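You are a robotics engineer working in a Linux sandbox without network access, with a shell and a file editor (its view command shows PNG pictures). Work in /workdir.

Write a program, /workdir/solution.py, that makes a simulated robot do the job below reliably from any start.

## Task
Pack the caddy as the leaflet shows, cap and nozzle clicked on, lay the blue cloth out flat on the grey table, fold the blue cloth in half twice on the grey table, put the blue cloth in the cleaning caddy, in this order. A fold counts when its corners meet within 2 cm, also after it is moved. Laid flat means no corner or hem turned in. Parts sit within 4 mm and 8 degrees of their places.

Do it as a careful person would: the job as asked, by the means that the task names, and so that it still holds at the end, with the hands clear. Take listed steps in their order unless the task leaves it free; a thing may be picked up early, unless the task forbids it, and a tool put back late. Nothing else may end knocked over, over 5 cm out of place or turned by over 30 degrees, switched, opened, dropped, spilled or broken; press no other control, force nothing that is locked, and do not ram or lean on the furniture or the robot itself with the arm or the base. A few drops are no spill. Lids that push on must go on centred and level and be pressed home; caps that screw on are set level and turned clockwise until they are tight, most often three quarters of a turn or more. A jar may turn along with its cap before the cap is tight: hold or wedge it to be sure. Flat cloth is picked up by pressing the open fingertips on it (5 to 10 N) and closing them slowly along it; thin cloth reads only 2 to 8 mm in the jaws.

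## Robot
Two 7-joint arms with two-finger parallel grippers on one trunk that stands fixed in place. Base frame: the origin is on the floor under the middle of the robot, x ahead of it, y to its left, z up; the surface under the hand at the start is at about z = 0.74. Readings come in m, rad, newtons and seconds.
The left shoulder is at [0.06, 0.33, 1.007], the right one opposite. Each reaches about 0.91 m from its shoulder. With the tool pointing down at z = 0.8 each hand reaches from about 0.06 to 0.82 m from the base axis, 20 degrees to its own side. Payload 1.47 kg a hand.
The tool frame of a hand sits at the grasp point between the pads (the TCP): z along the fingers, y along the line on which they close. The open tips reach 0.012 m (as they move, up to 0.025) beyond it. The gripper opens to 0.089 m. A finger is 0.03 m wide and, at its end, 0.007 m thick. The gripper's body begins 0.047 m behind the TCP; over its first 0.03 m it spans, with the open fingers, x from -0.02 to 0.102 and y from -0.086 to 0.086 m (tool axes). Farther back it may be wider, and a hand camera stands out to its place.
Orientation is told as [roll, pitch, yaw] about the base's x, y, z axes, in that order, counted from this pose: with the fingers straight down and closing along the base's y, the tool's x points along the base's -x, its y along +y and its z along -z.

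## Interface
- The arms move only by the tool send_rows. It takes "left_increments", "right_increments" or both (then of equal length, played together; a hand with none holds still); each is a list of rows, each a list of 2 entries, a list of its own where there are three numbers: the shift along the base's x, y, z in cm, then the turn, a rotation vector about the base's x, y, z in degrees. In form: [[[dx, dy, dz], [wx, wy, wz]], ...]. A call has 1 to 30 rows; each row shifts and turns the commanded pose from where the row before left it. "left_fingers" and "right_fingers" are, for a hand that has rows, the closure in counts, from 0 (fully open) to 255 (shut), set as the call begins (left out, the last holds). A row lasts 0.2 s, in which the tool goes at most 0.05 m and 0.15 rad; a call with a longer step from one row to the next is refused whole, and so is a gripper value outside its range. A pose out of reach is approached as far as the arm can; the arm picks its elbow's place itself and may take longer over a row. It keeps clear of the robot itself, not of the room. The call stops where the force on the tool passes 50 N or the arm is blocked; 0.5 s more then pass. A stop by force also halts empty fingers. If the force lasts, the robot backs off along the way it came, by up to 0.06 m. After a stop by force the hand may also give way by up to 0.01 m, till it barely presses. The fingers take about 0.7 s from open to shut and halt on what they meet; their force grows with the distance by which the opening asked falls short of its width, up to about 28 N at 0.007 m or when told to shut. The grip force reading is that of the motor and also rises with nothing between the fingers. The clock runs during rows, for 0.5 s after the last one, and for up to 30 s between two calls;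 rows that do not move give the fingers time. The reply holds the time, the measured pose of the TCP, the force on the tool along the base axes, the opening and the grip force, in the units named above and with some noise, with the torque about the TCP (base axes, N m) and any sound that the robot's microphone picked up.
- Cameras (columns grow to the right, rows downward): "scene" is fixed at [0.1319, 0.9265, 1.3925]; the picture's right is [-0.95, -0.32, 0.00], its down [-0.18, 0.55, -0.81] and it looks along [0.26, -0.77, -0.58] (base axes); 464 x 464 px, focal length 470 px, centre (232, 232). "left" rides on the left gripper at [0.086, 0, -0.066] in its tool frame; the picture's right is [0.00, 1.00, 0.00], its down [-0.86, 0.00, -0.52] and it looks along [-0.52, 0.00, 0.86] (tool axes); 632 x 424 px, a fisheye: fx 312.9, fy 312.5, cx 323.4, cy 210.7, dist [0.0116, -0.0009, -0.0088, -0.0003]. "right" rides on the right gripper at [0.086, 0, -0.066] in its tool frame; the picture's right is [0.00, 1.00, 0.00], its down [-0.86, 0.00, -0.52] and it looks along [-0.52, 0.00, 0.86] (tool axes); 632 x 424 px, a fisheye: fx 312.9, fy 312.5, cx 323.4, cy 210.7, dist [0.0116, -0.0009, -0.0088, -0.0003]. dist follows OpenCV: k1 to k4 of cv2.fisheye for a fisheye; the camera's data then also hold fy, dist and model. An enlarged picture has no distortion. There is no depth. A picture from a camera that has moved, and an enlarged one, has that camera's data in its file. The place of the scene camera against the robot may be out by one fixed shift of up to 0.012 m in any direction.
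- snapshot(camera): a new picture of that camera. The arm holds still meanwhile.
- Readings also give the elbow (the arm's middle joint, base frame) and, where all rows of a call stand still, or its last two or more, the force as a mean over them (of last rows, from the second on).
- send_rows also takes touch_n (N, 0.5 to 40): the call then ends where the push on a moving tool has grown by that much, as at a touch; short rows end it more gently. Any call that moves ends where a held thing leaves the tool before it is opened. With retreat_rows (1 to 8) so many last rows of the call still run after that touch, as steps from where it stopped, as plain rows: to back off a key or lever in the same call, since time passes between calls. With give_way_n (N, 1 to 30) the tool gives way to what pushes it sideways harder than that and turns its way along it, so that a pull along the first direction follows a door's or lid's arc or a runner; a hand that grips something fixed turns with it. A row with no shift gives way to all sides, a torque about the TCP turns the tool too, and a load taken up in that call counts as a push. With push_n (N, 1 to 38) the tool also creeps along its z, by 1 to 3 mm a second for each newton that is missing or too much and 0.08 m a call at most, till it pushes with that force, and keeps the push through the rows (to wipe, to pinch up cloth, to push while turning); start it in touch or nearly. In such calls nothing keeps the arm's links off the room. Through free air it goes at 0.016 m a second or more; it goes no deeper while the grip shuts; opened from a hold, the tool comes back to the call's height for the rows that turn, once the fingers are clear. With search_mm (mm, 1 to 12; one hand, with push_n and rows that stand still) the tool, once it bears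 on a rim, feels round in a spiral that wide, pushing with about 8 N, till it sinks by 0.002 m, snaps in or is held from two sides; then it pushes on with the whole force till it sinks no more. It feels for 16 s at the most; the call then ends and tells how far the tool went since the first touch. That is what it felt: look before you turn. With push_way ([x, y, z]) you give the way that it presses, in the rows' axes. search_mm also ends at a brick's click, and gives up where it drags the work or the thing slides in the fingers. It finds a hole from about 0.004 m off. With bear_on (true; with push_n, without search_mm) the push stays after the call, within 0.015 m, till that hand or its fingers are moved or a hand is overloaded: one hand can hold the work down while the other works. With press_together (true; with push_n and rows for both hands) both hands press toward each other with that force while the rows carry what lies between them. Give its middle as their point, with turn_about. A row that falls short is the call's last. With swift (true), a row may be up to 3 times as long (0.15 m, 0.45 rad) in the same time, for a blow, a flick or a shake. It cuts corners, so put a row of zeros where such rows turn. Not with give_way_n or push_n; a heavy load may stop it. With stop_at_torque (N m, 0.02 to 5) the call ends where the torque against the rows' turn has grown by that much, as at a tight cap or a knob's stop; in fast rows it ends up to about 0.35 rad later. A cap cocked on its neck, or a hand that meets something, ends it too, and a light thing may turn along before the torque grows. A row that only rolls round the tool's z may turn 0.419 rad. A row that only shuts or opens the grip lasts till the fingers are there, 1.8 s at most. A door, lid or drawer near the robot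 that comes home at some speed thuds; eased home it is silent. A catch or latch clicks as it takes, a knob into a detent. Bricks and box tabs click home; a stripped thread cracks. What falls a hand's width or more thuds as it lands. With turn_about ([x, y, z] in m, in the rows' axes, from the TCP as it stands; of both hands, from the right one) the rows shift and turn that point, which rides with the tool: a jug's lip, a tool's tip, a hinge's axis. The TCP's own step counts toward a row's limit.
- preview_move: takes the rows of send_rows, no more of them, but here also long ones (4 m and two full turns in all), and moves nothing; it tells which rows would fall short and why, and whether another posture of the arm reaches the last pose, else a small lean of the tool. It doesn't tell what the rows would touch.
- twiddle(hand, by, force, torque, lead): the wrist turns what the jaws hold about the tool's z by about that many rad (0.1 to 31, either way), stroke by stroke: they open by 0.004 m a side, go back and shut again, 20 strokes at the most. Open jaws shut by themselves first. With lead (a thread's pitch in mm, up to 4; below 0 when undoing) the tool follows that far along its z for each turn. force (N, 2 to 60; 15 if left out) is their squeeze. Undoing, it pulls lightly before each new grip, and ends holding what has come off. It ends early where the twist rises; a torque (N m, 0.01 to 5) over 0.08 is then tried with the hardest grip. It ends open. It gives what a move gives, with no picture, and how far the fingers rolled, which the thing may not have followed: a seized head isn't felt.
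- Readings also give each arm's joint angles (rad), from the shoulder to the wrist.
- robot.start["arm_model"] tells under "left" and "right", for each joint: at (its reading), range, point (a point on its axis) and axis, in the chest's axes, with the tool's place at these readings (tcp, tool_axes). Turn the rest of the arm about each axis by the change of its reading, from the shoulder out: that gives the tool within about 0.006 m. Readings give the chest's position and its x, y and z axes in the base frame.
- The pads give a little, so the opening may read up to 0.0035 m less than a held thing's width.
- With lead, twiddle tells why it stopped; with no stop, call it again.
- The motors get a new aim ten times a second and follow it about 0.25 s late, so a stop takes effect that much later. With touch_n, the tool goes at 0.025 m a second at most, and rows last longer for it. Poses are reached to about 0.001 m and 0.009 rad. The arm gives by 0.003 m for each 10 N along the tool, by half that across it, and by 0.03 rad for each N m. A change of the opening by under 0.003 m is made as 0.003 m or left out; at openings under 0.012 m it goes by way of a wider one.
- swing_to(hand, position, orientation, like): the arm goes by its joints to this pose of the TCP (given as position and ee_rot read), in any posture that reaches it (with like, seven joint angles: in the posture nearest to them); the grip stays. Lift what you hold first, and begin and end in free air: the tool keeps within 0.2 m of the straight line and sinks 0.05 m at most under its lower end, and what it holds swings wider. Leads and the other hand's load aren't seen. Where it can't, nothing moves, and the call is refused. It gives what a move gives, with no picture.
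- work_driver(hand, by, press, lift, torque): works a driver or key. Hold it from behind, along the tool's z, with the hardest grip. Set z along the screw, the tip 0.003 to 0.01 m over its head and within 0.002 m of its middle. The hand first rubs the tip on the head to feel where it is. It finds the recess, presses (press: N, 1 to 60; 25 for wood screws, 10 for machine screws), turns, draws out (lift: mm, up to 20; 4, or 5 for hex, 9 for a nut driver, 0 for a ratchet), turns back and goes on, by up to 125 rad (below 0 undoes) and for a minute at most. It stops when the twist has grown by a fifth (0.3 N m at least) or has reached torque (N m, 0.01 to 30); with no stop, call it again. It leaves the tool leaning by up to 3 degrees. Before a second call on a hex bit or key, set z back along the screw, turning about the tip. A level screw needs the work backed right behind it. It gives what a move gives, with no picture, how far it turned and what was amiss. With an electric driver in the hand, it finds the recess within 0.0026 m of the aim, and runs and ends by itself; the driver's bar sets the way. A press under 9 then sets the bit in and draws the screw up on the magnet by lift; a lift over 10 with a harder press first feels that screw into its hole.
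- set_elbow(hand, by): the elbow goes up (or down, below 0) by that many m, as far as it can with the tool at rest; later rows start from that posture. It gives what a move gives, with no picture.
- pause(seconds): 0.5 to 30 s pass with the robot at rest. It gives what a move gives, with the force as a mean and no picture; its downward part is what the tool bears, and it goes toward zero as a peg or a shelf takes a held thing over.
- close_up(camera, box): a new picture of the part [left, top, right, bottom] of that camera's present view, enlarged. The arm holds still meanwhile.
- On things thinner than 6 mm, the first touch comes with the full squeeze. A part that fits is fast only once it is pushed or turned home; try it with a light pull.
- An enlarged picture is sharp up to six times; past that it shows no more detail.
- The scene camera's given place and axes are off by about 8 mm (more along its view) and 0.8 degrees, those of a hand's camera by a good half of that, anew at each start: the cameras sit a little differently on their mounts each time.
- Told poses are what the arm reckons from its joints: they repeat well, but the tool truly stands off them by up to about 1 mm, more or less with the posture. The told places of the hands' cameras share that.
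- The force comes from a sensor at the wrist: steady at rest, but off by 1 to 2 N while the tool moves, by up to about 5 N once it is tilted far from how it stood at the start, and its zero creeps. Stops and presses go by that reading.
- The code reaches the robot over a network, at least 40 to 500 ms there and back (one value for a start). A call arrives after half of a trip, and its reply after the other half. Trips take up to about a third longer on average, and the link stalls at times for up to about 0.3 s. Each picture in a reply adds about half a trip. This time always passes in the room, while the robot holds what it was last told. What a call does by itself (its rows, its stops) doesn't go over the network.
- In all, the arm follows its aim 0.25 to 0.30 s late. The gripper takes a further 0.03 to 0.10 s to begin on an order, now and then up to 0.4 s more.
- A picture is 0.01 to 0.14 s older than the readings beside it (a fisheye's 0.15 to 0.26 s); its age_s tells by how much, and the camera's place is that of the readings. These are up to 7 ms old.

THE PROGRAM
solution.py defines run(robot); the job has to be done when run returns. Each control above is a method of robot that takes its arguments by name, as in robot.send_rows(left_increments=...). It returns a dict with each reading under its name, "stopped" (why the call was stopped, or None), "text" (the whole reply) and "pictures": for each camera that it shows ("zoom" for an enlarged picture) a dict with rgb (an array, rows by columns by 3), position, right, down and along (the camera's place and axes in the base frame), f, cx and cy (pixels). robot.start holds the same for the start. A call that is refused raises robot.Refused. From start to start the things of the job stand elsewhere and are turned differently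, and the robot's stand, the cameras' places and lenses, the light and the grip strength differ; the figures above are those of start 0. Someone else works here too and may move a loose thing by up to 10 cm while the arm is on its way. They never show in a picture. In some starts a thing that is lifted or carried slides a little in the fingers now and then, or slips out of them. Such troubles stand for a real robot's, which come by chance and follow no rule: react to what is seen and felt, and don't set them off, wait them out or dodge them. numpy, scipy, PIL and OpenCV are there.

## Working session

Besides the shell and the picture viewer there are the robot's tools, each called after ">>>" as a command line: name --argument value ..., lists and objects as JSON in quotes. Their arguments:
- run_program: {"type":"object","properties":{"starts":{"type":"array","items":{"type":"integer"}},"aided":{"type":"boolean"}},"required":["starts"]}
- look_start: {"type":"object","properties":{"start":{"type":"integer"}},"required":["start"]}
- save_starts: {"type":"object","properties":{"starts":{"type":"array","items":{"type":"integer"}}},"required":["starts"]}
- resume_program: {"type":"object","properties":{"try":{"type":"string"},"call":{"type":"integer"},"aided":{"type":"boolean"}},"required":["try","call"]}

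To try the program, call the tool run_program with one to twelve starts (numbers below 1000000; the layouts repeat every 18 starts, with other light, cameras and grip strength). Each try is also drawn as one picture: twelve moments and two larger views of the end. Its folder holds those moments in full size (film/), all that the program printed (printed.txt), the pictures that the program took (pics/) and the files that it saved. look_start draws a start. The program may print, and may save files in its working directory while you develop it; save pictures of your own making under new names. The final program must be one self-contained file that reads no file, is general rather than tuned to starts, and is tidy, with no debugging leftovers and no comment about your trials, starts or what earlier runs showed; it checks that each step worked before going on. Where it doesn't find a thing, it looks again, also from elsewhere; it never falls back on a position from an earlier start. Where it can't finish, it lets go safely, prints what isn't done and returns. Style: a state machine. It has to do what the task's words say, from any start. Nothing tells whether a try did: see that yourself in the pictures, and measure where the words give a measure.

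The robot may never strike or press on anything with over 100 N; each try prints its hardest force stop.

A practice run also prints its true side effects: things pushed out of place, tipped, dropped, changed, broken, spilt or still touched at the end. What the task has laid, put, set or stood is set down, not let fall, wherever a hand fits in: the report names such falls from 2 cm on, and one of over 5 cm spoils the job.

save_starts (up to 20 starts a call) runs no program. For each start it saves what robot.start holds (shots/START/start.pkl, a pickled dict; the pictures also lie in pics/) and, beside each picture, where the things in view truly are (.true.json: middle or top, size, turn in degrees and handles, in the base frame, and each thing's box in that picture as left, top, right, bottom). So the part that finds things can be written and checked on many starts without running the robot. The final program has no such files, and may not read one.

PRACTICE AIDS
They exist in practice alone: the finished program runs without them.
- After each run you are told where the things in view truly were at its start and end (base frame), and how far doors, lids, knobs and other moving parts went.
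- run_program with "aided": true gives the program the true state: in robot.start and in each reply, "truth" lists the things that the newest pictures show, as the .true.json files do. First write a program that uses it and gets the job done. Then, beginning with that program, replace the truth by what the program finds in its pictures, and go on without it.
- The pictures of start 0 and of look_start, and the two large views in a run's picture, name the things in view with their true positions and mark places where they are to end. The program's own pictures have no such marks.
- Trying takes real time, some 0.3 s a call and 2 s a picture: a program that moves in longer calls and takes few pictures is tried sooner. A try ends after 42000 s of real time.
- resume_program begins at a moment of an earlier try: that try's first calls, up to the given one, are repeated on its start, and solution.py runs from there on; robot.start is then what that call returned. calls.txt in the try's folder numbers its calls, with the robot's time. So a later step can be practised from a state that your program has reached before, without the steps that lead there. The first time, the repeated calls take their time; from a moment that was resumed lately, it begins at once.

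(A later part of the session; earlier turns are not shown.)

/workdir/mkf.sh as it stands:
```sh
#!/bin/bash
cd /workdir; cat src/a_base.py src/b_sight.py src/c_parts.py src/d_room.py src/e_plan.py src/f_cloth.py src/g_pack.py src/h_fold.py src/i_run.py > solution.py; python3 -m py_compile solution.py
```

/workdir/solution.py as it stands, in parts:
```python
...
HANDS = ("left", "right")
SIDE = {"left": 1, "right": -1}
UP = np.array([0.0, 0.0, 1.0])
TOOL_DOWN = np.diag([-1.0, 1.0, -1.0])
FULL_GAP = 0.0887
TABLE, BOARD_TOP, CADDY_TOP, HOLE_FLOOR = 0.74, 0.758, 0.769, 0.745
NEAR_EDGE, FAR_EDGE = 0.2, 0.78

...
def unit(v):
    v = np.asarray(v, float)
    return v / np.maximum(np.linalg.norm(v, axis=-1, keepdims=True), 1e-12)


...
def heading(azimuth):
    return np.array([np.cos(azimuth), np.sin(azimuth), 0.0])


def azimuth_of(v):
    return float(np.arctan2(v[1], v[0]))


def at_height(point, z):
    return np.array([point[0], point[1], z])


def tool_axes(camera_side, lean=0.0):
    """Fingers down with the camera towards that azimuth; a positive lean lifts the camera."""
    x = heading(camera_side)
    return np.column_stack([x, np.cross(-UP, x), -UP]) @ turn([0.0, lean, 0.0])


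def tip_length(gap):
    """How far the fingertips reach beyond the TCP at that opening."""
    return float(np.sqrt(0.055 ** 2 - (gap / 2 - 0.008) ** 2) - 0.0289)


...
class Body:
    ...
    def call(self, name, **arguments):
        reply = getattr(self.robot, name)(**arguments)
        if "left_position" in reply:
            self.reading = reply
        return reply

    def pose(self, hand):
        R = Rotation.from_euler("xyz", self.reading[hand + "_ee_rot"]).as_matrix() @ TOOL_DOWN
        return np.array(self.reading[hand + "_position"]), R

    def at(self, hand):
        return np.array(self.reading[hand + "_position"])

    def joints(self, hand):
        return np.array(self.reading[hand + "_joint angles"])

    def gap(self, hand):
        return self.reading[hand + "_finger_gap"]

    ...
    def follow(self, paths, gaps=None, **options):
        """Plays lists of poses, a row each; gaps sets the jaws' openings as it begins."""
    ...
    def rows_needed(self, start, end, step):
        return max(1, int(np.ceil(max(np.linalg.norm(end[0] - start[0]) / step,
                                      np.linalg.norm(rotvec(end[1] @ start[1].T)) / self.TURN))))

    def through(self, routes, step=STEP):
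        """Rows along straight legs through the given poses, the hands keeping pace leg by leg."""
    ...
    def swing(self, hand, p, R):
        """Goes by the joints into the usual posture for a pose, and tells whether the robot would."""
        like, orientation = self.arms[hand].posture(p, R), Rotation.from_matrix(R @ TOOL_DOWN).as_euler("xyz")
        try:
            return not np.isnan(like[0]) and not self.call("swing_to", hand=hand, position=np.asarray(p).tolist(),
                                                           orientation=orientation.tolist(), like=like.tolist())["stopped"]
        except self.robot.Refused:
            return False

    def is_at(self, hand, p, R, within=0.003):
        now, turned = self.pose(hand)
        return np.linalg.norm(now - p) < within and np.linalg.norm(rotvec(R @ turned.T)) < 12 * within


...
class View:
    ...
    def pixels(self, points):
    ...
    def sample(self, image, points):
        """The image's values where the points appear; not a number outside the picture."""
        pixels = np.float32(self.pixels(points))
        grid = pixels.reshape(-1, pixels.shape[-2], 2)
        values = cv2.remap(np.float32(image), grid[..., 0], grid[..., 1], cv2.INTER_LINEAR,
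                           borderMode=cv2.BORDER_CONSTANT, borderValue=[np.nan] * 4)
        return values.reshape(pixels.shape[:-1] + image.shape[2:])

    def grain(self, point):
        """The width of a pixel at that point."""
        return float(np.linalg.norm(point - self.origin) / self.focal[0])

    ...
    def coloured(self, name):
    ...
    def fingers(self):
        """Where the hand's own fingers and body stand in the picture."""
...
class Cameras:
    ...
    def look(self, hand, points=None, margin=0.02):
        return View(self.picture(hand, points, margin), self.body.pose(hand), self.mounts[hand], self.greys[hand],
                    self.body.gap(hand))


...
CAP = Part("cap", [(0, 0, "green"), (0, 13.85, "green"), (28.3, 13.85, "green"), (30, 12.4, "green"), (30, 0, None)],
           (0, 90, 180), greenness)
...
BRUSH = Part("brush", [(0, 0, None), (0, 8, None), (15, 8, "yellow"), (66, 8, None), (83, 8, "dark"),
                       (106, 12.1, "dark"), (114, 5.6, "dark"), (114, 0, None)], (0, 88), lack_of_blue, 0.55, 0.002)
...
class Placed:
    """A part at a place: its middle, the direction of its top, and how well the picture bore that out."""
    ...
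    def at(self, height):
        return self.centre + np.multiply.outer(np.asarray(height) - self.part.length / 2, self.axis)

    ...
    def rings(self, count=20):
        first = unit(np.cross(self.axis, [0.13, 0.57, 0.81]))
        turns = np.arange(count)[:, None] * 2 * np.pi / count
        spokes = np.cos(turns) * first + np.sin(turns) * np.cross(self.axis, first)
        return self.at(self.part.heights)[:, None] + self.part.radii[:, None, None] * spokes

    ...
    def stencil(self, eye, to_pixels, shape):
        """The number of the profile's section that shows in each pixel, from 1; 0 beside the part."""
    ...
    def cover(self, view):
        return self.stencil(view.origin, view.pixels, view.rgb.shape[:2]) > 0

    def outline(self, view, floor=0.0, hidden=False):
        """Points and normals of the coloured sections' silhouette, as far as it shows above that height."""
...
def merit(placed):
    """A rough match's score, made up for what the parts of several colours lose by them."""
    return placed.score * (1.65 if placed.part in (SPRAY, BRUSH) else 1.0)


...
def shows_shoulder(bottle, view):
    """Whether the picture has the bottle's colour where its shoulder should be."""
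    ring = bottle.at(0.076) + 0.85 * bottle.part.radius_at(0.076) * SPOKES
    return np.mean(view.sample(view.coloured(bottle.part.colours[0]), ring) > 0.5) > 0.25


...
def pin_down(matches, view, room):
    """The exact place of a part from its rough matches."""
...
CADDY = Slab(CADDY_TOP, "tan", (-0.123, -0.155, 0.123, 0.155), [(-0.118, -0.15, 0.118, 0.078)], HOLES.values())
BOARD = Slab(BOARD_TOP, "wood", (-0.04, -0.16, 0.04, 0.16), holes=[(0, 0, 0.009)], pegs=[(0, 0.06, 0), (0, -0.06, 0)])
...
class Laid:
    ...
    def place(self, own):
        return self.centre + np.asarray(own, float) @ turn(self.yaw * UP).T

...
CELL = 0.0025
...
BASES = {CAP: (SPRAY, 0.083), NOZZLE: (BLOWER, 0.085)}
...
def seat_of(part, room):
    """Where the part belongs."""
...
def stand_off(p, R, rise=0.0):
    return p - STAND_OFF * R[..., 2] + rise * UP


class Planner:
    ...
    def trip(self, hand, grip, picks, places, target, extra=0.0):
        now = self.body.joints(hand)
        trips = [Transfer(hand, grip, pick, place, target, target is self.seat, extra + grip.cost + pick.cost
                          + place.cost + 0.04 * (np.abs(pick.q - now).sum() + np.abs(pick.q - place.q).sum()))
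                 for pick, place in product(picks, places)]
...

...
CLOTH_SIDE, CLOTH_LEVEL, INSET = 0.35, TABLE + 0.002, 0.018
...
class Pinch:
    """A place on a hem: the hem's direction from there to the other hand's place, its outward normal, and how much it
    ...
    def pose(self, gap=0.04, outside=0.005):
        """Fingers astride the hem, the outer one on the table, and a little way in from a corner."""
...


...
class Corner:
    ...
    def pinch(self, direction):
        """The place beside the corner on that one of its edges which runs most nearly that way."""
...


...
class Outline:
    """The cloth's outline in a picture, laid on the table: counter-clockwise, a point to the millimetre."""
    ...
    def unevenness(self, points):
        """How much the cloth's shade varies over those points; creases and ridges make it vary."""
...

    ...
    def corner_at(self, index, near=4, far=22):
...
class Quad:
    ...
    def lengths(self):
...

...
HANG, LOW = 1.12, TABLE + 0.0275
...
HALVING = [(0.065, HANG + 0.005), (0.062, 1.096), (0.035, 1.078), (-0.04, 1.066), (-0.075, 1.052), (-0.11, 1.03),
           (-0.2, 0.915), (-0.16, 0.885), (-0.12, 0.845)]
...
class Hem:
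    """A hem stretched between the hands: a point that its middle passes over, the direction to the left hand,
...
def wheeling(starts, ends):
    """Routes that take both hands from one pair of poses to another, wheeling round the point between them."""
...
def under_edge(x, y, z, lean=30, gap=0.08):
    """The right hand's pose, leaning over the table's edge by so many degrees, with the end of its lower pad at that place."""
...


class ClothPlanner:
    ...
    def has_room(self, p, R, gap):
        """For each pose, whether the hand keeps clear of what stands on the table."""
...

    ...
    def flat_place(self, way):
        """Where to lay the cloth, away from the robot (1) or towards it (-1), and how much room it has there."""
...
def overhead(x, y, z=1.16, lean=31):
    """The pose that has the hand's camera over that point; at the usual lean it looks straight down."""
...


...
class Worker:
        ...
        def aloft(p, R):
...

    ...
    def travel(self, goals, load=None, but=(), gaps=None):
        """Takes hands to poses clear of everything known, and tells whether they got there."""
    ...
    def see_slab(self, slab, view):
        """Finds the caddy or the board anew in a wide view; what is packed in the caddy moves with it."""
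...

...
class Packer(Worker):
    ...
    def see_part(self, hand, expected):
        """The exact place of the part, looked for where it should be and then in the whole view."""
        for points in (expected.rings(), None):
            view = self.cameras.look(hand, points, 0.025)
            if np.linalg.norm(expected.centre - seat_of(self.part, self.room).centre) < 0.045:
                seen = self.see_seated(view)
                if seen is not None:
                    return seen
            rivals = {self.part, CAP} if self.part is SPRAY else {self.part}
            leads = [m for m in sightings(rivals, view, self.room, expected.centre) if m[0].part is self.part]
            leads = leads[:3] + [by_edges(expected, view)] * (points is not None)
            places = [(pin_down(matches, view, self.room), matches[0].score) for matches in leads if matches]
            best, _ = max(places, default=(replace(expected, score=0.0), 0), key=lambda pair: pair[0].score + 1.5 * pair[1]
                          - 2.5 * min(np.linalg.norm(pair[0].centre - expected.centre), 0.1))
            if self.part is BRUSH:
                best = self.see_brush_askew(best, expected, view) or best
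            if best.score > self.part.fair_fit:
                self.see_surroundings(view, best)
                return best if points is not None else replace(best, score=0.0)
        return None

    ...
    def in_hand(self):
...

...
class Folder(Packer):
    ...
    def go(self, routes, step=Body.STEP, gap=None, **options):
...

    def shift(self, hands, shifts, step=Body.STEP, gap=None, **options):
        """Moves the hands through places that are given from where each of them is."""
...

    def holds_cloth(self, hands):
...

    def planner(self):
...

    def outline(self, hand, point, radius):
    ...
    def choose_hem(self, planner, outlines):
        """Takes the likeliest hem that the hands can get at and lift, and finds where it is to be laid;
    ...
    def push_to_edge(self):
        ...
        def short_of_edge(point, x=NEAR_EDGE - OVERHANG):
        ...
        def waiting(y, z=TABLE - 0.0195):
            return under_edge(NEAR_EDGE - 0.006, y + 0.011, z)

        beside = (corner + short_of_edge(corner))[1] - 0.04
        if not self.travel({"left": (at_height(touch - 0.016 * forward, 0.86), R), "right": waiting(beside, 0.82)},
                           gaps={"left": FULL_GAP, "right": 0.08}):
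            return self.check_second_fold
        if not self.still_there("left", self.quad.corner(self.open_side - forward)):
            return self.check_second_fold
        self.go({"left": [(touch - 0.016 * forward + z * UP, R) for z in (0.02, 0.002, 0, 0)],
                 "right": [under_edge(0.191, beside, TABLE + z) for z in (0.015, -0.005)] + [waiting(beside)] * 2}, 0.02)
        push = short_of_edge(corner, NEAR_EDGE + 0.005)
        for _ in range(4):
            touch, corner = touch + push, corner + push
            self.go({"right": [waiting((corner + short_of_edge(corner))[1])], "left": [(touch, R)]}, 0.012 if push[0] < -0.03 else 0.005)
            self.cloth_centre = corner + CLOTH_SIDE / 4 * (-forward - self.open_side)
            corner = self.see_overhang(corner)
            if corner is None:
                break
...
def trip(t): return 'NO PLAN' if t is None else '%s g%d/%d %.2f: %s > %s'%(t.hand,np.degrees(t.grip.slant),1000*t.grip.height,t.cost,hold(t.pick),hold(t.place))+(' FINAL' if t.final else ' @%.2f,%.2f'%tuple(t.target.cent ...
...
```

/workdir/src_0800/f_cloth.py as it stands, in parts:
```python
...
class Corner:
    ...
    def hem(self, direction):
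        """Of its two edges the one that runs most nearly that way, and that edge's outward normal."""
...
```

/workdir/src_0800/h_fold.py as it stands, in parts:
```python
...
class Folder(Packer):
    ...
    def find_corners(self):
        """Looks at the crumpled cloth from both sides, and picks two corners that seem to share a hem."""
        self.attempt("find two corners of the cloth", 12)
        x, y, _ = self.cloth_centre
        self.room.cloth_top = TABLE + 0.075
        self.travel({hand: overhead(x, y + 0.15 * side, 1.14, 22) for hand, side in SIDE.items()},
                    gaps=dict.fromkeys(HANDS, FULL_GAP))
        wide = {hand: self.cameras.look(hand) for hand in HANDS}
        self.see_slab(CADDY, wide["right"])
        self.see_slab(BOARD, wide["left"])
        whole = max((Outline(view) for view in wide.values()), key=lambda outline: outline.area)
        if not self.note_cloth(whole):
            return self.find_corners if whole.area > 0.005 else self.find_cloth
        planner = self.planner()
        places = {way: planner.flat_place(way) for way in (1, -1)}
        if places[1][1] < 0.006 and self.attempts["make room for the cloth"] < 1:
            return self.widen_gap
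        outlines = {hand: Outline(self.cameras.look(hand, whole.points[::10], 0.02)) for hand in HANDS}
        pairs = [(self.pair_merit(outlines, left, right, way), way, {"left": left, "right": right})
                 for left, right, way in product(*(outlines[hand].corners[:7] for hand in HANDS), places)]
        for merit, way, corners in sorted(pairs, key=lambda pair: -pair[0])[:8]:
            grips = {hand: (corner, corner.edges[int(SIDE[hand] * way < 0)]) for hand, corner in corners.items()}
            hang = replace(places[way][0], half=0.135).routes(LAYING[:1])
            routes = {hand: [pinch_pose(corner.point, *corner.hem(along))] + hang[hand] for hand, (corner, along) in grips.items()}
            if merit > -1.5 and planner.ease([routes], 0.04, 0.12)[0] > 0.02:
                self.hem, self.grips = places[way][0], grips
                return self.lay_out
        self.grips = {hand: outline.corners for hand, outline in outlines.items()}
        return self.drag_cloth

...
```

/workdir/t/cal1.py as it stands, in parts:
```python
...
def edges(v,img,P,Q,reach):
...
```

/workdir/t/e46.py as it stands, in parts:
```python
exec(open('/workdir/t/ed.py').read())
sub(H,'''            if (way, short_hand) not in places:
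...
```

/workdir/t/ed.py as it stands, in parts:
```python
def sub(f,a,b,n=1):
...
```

```bash
cd /workdir; mv src/a_old.py src_049/; for f in src/[a-i]_*.py; do awk -v f=${f:4:1} 'length>120{print f":"NR":"$0}' $f; done
```

```text
a:138:        return np.concatenate([np.linspace(joints[:, a], joints[:, b], 6, axis=1) for a, b in ((0, 3), (3, 5), (5, 6))], 1)
a:225:            if not (straight and self.rows_needed(kept, after, step) == 1) and not np.allclose(pose[0], kept[0], atol=1e-6):
a:259:                                                           orientation=orientation.tolist(), like=like.tolist())["stopped"]
c:106:            count = int(np.hypot((h[i + 1] - h[i]) * distance / np.hypot(distance, level - h[i]), r[i + 1] - r[i]) / 0.002)
c:121:        free = view.sample(self.cover(view) | view.fingers | hidden, points + 2.5 * view.grain(self.centre) * normals) < 0.5
c:201:    """Rough places of these parts, the likeliest first; none overlaps a better one of its own part, or another's best."""
c:205:        if all((cover & claim).sum() < 0.35 * min(cover.sum(), claim.sum()) for claim, only in claims if only in (None, part)):
c:285:    end = view.sample(view.rgb, cap.at(CAP.length * (facing > 0)) + np.linspace(0.001, 0.008, 6)[:, None, None] * spokes)
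c:306:    """The part with its foot in that hole, sunk or stuck, leaning the way that best covers its colours in the picture."""
c:312:        shown = kinds[placed.stencil(view.origin, lambda points: view.pixels(points) / 2, seen.shape)] * ~view.fingers[::2, ::2]
c:318:        leans = (Placed(part, at_height(hole, foot) + (part.length / 2 - np.array([0.005, 0.005, 0])) * axis, axis) for axis in axes)
f:69:        points = np.column_stack([np.interp(np.arange(0, walked[-1] + 1e-9, 0.001), walked, column) for column in points.T])
f:84:        """The place at that point for a hand that has come along the outline counter-clockwise (1) or clockwise (-1)."""
f:91:        patch = point + np.array(list(product(np.linspace(-0.02, 0.02, 6), np.linspace(-0.04, -0.004, 6)))) @ [ahead, out]
f:92:        return Pinch(point, -ahead, out, 1 - np.abs((points - middle) @ out).max() / 0.005 - 4 * self.unevenness(patch), False)
f:134:        return max(near, key=lambda corner: corner.score - 25 * np.linalg.norm((corner.point - point)[:2]), default=None)
f:149:        corner = self.corner_at(int(np.where(near, self.points @ expected.outward, -9).argmax()), 20, 60) if near.any() else None
f:150:        fits = corner and np.linalg.norm(corner.point - expected.point) < within and abs(corner.edges[0] @ corner.edges[1]) < 0.3
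f:205:        (left, right), (far_right, far_left) = ([pinch.point for pinch in self.pinches(way * out).values()] for way in (1, -1))
f:216:        return self.lengths.min() > CLOTH_SIDE - within and self.lengths.max() < CLOTH_SIDE + 0.02 and self.dents.max() < within
f:222:LAYING = [(-0.2335, HANG), (-0.2335, 1.1), (-0.18, 1.076), (-0.135, 1.058), (-0.1, 1.038), (0.0915, 0.82), (0.1315, 0.804)]
f:227:STOWING = [(-0.141, 1.15), (-0.141, 1.04), (-0.141, 0.99), (-0.111, 0.965), (-0.061, 0.93), (0.059, 0.818), (0.087, 0.794)]
f:277:    middles, spans = ([(poses["left"][0] + sign * poses["right"][0]) / 2 for poses in (starts, ends)] for sign in (1, -1))
f:299:    turning = wheeling({hand: route[-1] for hand, route in rising.items()}, replace(strip, half=half).poses(*HALVING[0]))
f:316:    """The right hand's pose, leaning over the table's edge by so many degrees, with the end of its lower pad at that place."""
f:329:        self.free = CELL * (cv2.distanceTransform(bare, cv2.DIST_L2, 5) - cv2.distanceTransform(1 - bare, cv2.DIST_L2, 5))
f:348:            ease = np.where(self.has_room(p, R, gap), np.minimum(self.arms[hand].slack(q), 0.3), -0.5).reshape(len(options), -1)
f:376:        for x, y, turned in product(np.arange(0.41, 0.48, 0.015), np.arange(-0.09, 0.15, 0.015), np.radians(range(66, 85, 3))):
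f:413:            options.append(([(at_height(start + along * way + aside * (along < 0), z), R) for along, z in STOWING], way))
g:21:LOOKOUTS = [(0.42, 0.33), (0.58, 0.2), (0.34, 0.0), (0.42, -0.4), (0.58, -0.15), (0.34, 0.47), (0.52, 0.5), (0.5, -0.58)]
g:58:            self.body.follow(self.body.through({hand: [(at_height(here, max(here[2], 0.93)), None), aloft(here, turned)]}))
g:71:        paths = {hand: [goals[hand]] * 2 for hand, gap in (gaps or {}).items() if abs(self.body.gap(hand) - gap) > 0.003}
g:75:        if paths and self.body.follow(paths, {hand: gap for hand, gap in (gaps or {}).items() if hand in paths})["stopped"]:
g:129:            found.append(Placed(BRUSH, at_height(self.room.slabs[BOARD].centre, HOLE_FLOOR + BRUSH.length / 2), UP, 0.48))
g:148:        self.travel({hand: overhead(0.57, 0.22 * side) for hand, side in SIDE.items()}, gaps=dict.fromkeys(HANDS, FULL_GAP))
g:179:            return merit(placed) - 0.2 * sum(np.linalg.norm((placed.centre - lead)[:2]) < 0.02 for lead in self.false_leads)
g:212:            best, _ = max(places, default=(replace(expected, score=0.0), 0), key=lambda pair: pair[0].score + 1.5 * pair[1]
g:222:        """The brush as it leans in the board's or the caddy's hole, unless the best fit so far has it upright in there."""
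g:224:            near = slab in self.room.slabs and np.linalg.norm((self.room.slabs[slab].place(own) - expected.centre)[:2]) < 0.04
g:270:        ready = seen.score and self.trip.hand == hand and self.body.is_at(hand, stand_off(pick.p, pick.R), pick.R, 0.035)
g:343:            R = np.array([tool_axes(azimuth_of(np.cross(UP, trip.place.R[:, 1])), lean) for lean in (0.35, 0.1, -0.15, -0.35)])
g:374:        self.room.parts[self.part] = Placed(self.part, at_height(self.in_hand().centre, TABLE + self.part.radius), heading(0))
g:436:        if self.see_slab(CADDY, view) and self.part in BASES and not shows_shoulder(self.room.parts[BASES[self.part][0]], view):
g:531:        return self.press_home if np.linalg.norm(seat_of(self.part, self.room).centre - before) > 0.005 else self.find_part
h:5:STEPS = ("pack the caddy", "lay the cloth out flat", "fold the cloth once", "fold the cloth twice", "put the cloth in the caddy")
h:29:        return self.go({hand: [(self.body.at(hand) + shift, None) for shift in shifts] for hand in hands}, step, gap, **options)
h:53:            self.travel({"left": overhead(max(x, 0.32), y, 0.99 + radius, 20), "right": overhead(caddy[0], min(caddy[1], y - 0.33))},
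h:64:        """Takes the hands over those poses; where the arms get in each other's way, the one that reaches farther goes first."""
h:96:        if planner.flat_place(1)[1] < 0.006 and BOARD in self.room.slabs and not self.attempts["make room for the cloth"]:
h:98:        return self.choose_hem(planner, {hand: Outline(self.cameras.look(hand, whole.points[::10], 0.02)) for hand in HANDS})
h:108:                pinches = {"left": left.pinch(left.edges[int(way < 0)]), "right": right.pinch(right.edges[int(way > 0)])}
h:116:        """Corners, each with a place some way along a hem that leads off from it, and how likely that is one free hem."""
h:156:        shifts = np.linspace(0, 0.085, 18)[:, None] * unit(SIDE[hand] * self.hem.line + 2 * (self.hem.middle - self.cloth_centre))
h:190:            self.go({hand: [(p + 0.06 * UP, R), (p + 0.03 * UP, R), (p + 0.008 * UP, R)] for hand, (p, R) in poses.items()}, 0.02)
h:216:        """Lifts the cloth till it hangs free, and stretches the hem between the hands; one that is held short of a corner
h:222:        self.hem.middle = self.hem.middle + SIDE.get(self.hem.short_hand, 0) * (self.hem.half - Hem.half) * self.hem.line
h:287:        targets = [self.lower_corners[hand] + self.skew / 2 * (side * self.hem.out + self.hem.line) - side * INSET * self.hem.line
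h:315:        self.go({hand: [(p + 0.07 * UP, R), (p + 0.012 * UP, R), (p + 0.003 * UP, R)] for hand, (p, R) in poses.items()}, 0.025, gap)
h:330:        """Turns the end over, looks whether the strip has slid meanwhile, and wipes the held hems down on the near ones.
h:336:        self.shift(HANDS, [share * way + z * UP for share, z in ((0.02, 0.02), (0.2, 0.09), (0.5, 0.12), (0.8, 0.075))], 0.025)
h:341:        self.go({hand: [(self.body.at(hand) + 0.06 * self.body.pose(hand)[1][:, 0] + 0.07 * UP, None)] for hand in HANDS})
h:362:        touch, R = at_height(back - 0.011 * forward, TABLE + tip_length(FULL_GAP) + 0.0015), tool_axes(azimuth_of(-forward))
h:377:                 "right": [under_edge(0.191, beside, TABLE + z) for z in (0.015, -0.005)] + [waiting(beside)] * 2}, 0.02)
h:381:            self.go({"right": [waiting((corner + short_of_edge(corner))[1])], "left": [(touch, R)]}, 0.012 if push[0] < -0.03 else 0.005)
h:396:        blue, bulk = (cv2.morphologyEx(np.uint8(view.coloured("blue")), cv2.MORPH_OPEN, np.ones((n, n))) for n in (3, 13))
h:407:        self.go({"left": [(left + [0.004, 0, 0.004], None), (at_height(left, 0.87), None), (at_height(left + [0, 0.1, 0], 0.95), None)],
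h:428:        if self.holds_cloth(["right"]) and (tries > 2 or not np.nanmean(view.sample(view.coloured("blue"), patch)) > 0.5):
h:444:        """Carries the cloth to the caddy, looks whether that is still in its place, and draws the cloth into its tray."""
h:467:        beyond = np.abs([caddy.own(point) - CADDY.pockets[0].mean(0) for point in outline.points[::10]]) - np.ptp(CADDY.pockets[0], axis=0) / 2
```

```bash
cd /workdir; rm -rf src_051; cp -r src src_051; cat > /tmp/wrap.py <<'EOF'
exec(open('/workdir/t/ed.py').read())
R={}
def r(key,text): R[key]=text.strip('\n')
r('a:138','''
        links = [np.linspace(joints[:, a], joints[:, b], 6, axis=1) for a, b in ((0, 3), (3, 5), (5, 6))]
        return np.concatenate(links, 1)''')
r('a:225','''
            passed_by = straight and self.rows_needed(kept, after, step) == 1
            if not passed_by and not np.allclose(pose[0], kept[0], atol=1e-6):''')
r('c:106','''
            foreshortened = (h[i + 1] - h[i]) * distance / np.hypot(distance, level - h[i])
            count = int(np.hypot(foreshortened, r[i + 1] - r[i]) / 0.002)''')
r('c:121','''
        beside = points + 2.5 * view.grain(self.centre) * normals
        free = view.sample(self.cover(view) | view.fingers | hidden, beside) < 0.5''')
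r('c:201','''    """Rough places of these parts, the likeliest first; none overlaps a better one of its part, or another's best."""''')
r('c:205','''
        rivals = [claim for claim, only in claims if only in (None, part)]
        if all((cover & claim).sum() < 0.35 * min(cover.sum(), claim.sum()) for claim in rivals):''')
r('c:285','''
    disc = cap.at(CAP.length * (facing > 0)) + np.linspace(0.001, 0.008, 6)[:, None, None] * spokes
    end = view.sample(view.rgb, disc)''')
r('c:306','''    """The part with its foot in that hole, sunk or stuck, leaning the way that best covers its colours."""''')
r('c:312','''
        sections = placed.stencil(view.origin, lambda points: view.pixels(points) / 2, seen.shape)
        shown = kinds[sections] * ~view.fingers[::2, ::2]''')
r('c:318','''
        to_middle = part.length / 2 - np.array([0.005, 0.005, 0])
        leans = (Placed(part, at_height(hole, foot) + to_middle * axis, axis) for axis in axes)''')
r('f:69','''
        millimetres = np.arange(0, walked[-1] + 1e-9, 0.001)
        points = np.column_stack([np.interp(millimetres, walked, column) for column in points.T])''')
r('f:84','''        """The place at that point for a hand that comes along the outline counter-clockwise (1) or clockwise (-1)."""''')
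r('f:91','''
        offsets = np.array(list(product(np.linspace(-0.02, 0.02, 6), np.linspace(-0.04, -0.004, 6))))
        score = 1 - np.abs((points - middle) @ out).max() / 0.005 - 4 * self.unevenness(point + offsets @ [ahead, out])''')
r('f:92','''        return Pinch(point, -ahead, out, score, False)''')
r('f:134','''
        return max(near, key=lambda corner: corner.score - 25 * np.linalg.norm((corner.point - point)[:2]),
                   default=None)''')
r('f:149','''
        tip = int(np.where(near, self.points @ expected.outward, -9).argmax())
        corner = self.corner_at(tip, 20, 60) if near.any() else None''')
r('f:150','''        fits = corner and np.linalg.norm(corner.point - expected.point) < within and abs(np.dot(*corner.edges)) < 0.3''')
r('f:205','''
        left, right = (pinch.point for pinch in self.pinches(out).values())
        far_right, far_left = (pinch.point for pinch in self.pinches(-out).values())''')
r('f:216','''
        full_sized = self.lengths.min() > CLOTH_SIDE - within and self.lengths.max() < CLOTH_SIDE + 0.02
        return full_sized and self.dents.max() < within''')
r('f:222','''
LAYING = [(-0.2335, HANG), (-0.2335, 1.1), (-0.18, 1.076), (-0.135, 1.058), (-0.1, 1.038), (0.0915, 0.82),
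          (0.1315, 0.804)]''')
r('f:227','''
STOWING = [(-0.141, 1.15), (-0.141, 1.04), (-0.141, 0.99), (-0.111, 0.965), (-0.061, 0.93), (0.059, 0.818),
           (0.087, 0.794)]''')
r('f:277','''
    middles = [(poses["left"][0] + poses["right"][0]) / 2 for poses in (starts, ends)]
    spans = [(poses["left"][0] - poses["right"][0]) / 2 for poses in (starts, ends)]''')
r('f:299','''
    hanging = replace(strip, half=half).poses(*HALVING[0])
    turning = wheeling({hand: route[-1] for hand, route in rising.items()}, hanging)''')
r('f:316','''    """The right hand's pose, leaning over the table's edge by so many degrees, with its lower pad's end there."""''')
r('f:329','''
        inside, outside = (cv2.distanceTransform(mask, cv2.DIST_L2, 5) for mask in (bare, 1 - bare))
        self.free = CELL * (inside - outside)''')
r('f:348','''
            slack = np.minimum(self.arms[hand].slack(q), 0.3)
            ease = np.where(self.has_room(p, R, gap), slack, -0.5).reshape(len(options), -1)''')
r('f:376','''
        turns = np.radians(range(66, 85, 3))
        for x, y, turned in product(np.arange(0.41, 0.48, 0.015), np.arange(-0.09, 0.15, 0.015), turns):''')
r('f:413','''
            route = [(at_height(start + along * way + aside * (along < 0), z), R) for along, z in STOWING]
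            options.append((route, way))''')
r('g:21','''
LOOKOUTS = [(0.42, 0.33), (0.58, 0.2), (0.34, 0.0), (0.42, -0.4), (0.58, -0.15), (0.34, 0.47), (0.52, 0.5),
            (0.5, -0.58)]''')
r('g:58','''
            rising = [(at_height(here, max(here[2], 0.93)), None), aloft(here, turned)]
            self.body.follow(self.body.through({hand: rising}))''')
r('g:71','''
        gaps = gaps or {}
        paths = {hand: [goals[hand]] * 2 for hand, gap in gaps.items() if abs(self.body.gap(hand) - gap) > 0.003}''')
r('g:75','''        if paths and self.body.follow(paths, {hand: gap for hand, gap in gaps.items() if hand in paths})["stopped"]:''')
r('g:129','''
            in_hole = at_height(self.room.slabs[BOARD].centre, HOLE_FLOOR + BRUSH.length / 2)
            found.append(Placed(BRUSH, in_hole, UP, 0.48))''')
r('g:148','''        self.travel({hand: overhead(0.57, 0.22 * side) for hand, side in SIDE.items()}, gaps=BOTH_OPEN)''')
r('g:179','''
            misled = sum(np.linalg.norm((placed.centre - lead)[:2]) < 0.02 for lead in self.false_leads)
            return merit(placed) - 0.2 * misled''')
r('g:222','''        """The brush as it leans in the board's or the caddy's hole, unless the best fit has it upright in there."""''')
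r('g:224','''
            laid = self.room.slabs.get(slab)
            near = laid is not None and np.linalg.norm((laid.place(own) - expected.centre)[:2]) < 0.04''')
r('g:270','''
        is_before = self.trip.hand == hand and self.body.is_at(hand, stand_off(pick.p, pick.R), pick.R, 0.035)
        ready = seen.score and is_before''')
r('g:343','''
            camera_side = azimuth_of(np.cross(UP, trip.place.R[:, 1]))
            R = np.array([tool_axes(camera_side, lean) for lean in (0.35, 0.1, -0.15, -0.35)])''')
r('g:374','''
        below = at_height(self.in_hand().centre, TABLE + self.part.radius)
        self.room.parts[self.part] = Placed(self.part, below, heading(0))''')
r('g:436','''
        base = BASES[self.part][0] if self.part in BASES else None
        if self.see_slab(CADDY, view) and base and not shows_shoulder(self.room.parts[base], view):''')
r('g:437','''            self.room.packed.discard(base)''')
r('g:531','''
        moved = np.linalg.norm(seat_of(self.part, self.room).centre - before) > 0.005
        return self.press_home if moved else self.find_part''')
r('h:5','''
STEPS = ("pack the caddy", "lay the cloth out flat", "fold the cloth once", "fold the cloth twice",
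         "put the cloth in the caddy")''')
r('h:29','''
        routes = {hand: [(self.body.at(hand) + shift, None) for shift in shifts] for hand in hands}
        return self.go(routes, step, gap, **options)''')
r('h:64','''        """Takes the hands over those poses; if the arms get in each other's way, the farther hand goes first."""''')
r('h:96','''
        cramped = planner.flat_place(1)[1] < 0.006
        if cramped and BOARD in self.room.slabs and not self.attempts["make room for the cloth"]:''')
r('h:98','''
        outlines = {hand: Outline(self.cameras.look(hand, whole.points[::10], 0.02)) for hand in HANDS}
        return self.choose_hem(planner, outlines)''')
r('h:108','''
                pinches = {"left": left.pinch(left.edges[int(way < 0)]),
                           "right": right.pinch(right.edges[int(way > 0)])}''')
r('h:116','''        """Corners, each with a place some way along a hem that leads off from it, and how likely that hem is free."""''')
r('h:156','''
        towards = unit(SIDE[hand] * self.hem.line + 2 * (self.hem.middle - self.cloth_centre))
        shifts = np.linspace(0, 0.085, 18)[:, None] * towards''')
r('h:190','''            self.go({hand: [(p + z * UP, R) for z in (0.06, 0.03, 0.008)] for hand, (p, R) in poses.items()}, 0.02)''')
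r('h:216','''        """Lifts the cloth till it hangs free, and stretches the hem between the hands; one that is held short of''')
r('h:217','''        a corner is to be laid that much less to that side."""''')
r('h:222','''
        aside = SIDE.get(self.hem.short_hand, 0) * (self.hem.half - Hem.half)
        self.hem.middle = self.hem.middle + aside * self.hem.line''')
r('h:315','''
        sinking = {hand: [(p + z * UP, R) for z in (0.07, 0.012, 0.003)] for hand, (p, R) in poses.items()}
        self.go(sinking, 0.025, gap)''')
r('h:330','''        """Turns the end over, looks whether the strip has slid meanwhile, and wipes the held hems on to the near ones.''')
r('h:336','''
        arc = ((0.02, 0.02), (0.2, 0.09), (0.5, 0.12), (0.8, 0.075))
        self.shift(HANDS, [share * way + z * UP for share, z in arc], 0.025)''')
r('h:341','''
        poses = {hand: self.body.pose(hand) for hand in HANDS}
        self.go({hand: [(p + 0.06 * R[:, 0] + 0.07 * UP, R)] for hand, (p, R) in poses.items()})''')
r('h:362','''
        touch = at_height(back - 0.011 * forward, TABLE + tip_length(FULL_GAP) + 0.0015)
        R = tool_axes(azimuth_of(-forward))''')
r('h:381','''
            step = 0.012 if push[0] < -0.03 else 0.005
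            self.go({"right": [waiting((corner + short_of_edge(corner))[1])], "left": [(touch, R)]}, step)''')
r('h:396','''
        blue = np.uint8(view.coloured("blue"))
        blue, bulk = (cv2.morphologyEx(blue, cv2.MORPH_OPEN, np.ones((width, width))) for width in (3, 13))''')
r('h:407','''
        self.go({"left": [(left + [0.004, 0, 0.004], None), (at_height(left, 0.87), None),
                          (at_height(left + [0, 0.1, 0], 0.95), None)],''')
r('h:428','''
        left_behind = tries <= 2 and np.nanmean(view.sample(view.coloured("blue"), patch)) > 0.5
        if self.holds_cloth(["right"]) and not left_behind:''')
r('h:444','''        """Carries the cloth to the caddy, looks whether that is still in its place, and draws it into the tray."""''')
r('h:467','''
        own = caddy.own(outline.points[::10])
        beyond = np.abs(own - CADDY.pockets[0].mean(0)) - np.ptp(CADDY.pockets[0], axis=0) / 2''')
for k,f in zip('abcdefgh',(A,B,C,D,E,F,G,H)):
    L=open(f).read().split('\n')
    for key,t in R.items():
        if key[0]==k: L[int(key[2:])-1]=t
    open(f,'w').write('\n'.join(L))
sub(A,'''        try:
            return not np.isnan(like[0]) and not self.call("swing_to", hand=hand, position=np.asarray(p).tolist(),
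                                                           orientation=orientation.tolist(), like=like.tolist())["stopped"]
''','''        arguments = {"position": np.asarray(p).tolist(), "orientation": orientation.tolist(), "like": like.tolist()}
        try:
            return not np.isnan(like[0]) and not self.call("swing_to", hand=hand, **arguments)["stopped"]
''')
sub(A,'FULL_GAP = 0.0887\n','FULL_GAP = 0.0887\nBOTH_OPEN = dict.fromkeys(HANDS, FULL_GAP)\n')
sub(G,'''            places = [(pin_down(matches, view, self.room), matches[0].score) for matches in leads if matches]
            best, _ = max(places, default=(replace(expected, score=0.0), 0), key=lambda pair: pair[0].score + 1.5 * pair[1]
                          - 2.5 * min(np.linalg.norm(pair[0].centre - expected.centre), 0.1))
''','''            places = [(pin_down(matches, view, self.room), matches[0].score) for matches in leads if matches]
            best, _ = max(places, key=promise, default=(replace(expected, score=0.0), 0))
''')
sub(G,'''in the whole view."""
        for points in (expected.rings(), None):''','''in the whole view."""
        def promise(place):
            placed, rough_score = place
            return placed.score + 1.5 * rough_score - 2.5 * min(np.linalg.norm(placed.centre - expected.centre), 0.1)

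        for points in (expected.rings(), None):''')
sub(H,'''            self.travel({"left": overhead(max(x, 0.32), y, 0.99 + radius, 20), "right": overhead(caddy[0], min(caddy[1], y - 0.33))},
                        gaps=dict.fromkeys(HANDS, FULL_GAP))
''','''            self.travel({"left": overhead(max(x, 0.32), y, 0.99 + radius, 20),
                         "right": overhead(caddy[0], min(caddy[1], y - 0.33))}, gaps=BOTH_OPEN)
''')
sub(H,''' for hand, side in SIDE.items()},
                    gaps=dict.fromkeys(HANDS, FULL_GAP))''',''' for hand, side in SIDE.items()}, gaps=BOTH_OPEN)''')
sub(H,'''        targets = [self.lower_corners[hand] + self.skew / 2 * (side * self.hem.out + self.hem.line) - side * INSET * self.hem.line
                   for hand, side in SIDE.items()]''','''        targets = [self.lower_corners[hand] + self.skew / 2 * (side * self.hem.out + self.hem.line)
                   - side * INSET * self.hem.line for hand, side in SIDE.items()]''')
sub(H,'''        self.go({"left": [(touch - 0.016 * forward + z * UP, R) for z in (0.02, 0.002, 0, 0)],
                 "right": [under_edge(0.191, beside, TABLE + z) for z in (0.015, -0.005)] + [waiting(beside)] * 2}, 0.02)''','''        sinking = [under_edge(NEAR_EDGE - 0.009, beside, TABLE + z) for z in (0.015, -0.005)] + [waiting(beside)] * 2
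        self.go({"left": [(touch - 0.016 * forward + z * UP, R) for z in (0.02, 0.002, 0, 0)], "right": sinking}, 0.02)''')
s=open(A).read()
open(A,'w').write('''"""Packs the cleaning caddy, lays the blue cloth out flat, folds it twice and puts it in the caddy.

The job is a state machine: each state is a method of Packer or Folder that acts, checks the outcome with the hands'
cameras or by feel, and returns the next state. Lengths are in metres and angles in radians unless told otherwise;
a pose is a pair (p, R) of the TCP's place and the tool's axes in the base frame.
"""
'''+s)
EOF
python /tmp/wrap.py; ./mkf.sh; python t/dry.py; awk 'length>120{print NR": "$0}' solution.py; wc solution.py; diff -r src_051 src | grep -c '^[<>]'; python -m pyflakes solution.py 2>&1 | head
```

```text
undefined set()
self attrs set()
unused ['run'] []
  2749  17664 149195 solution.py
214
python3.13: No module named pyflakes
```

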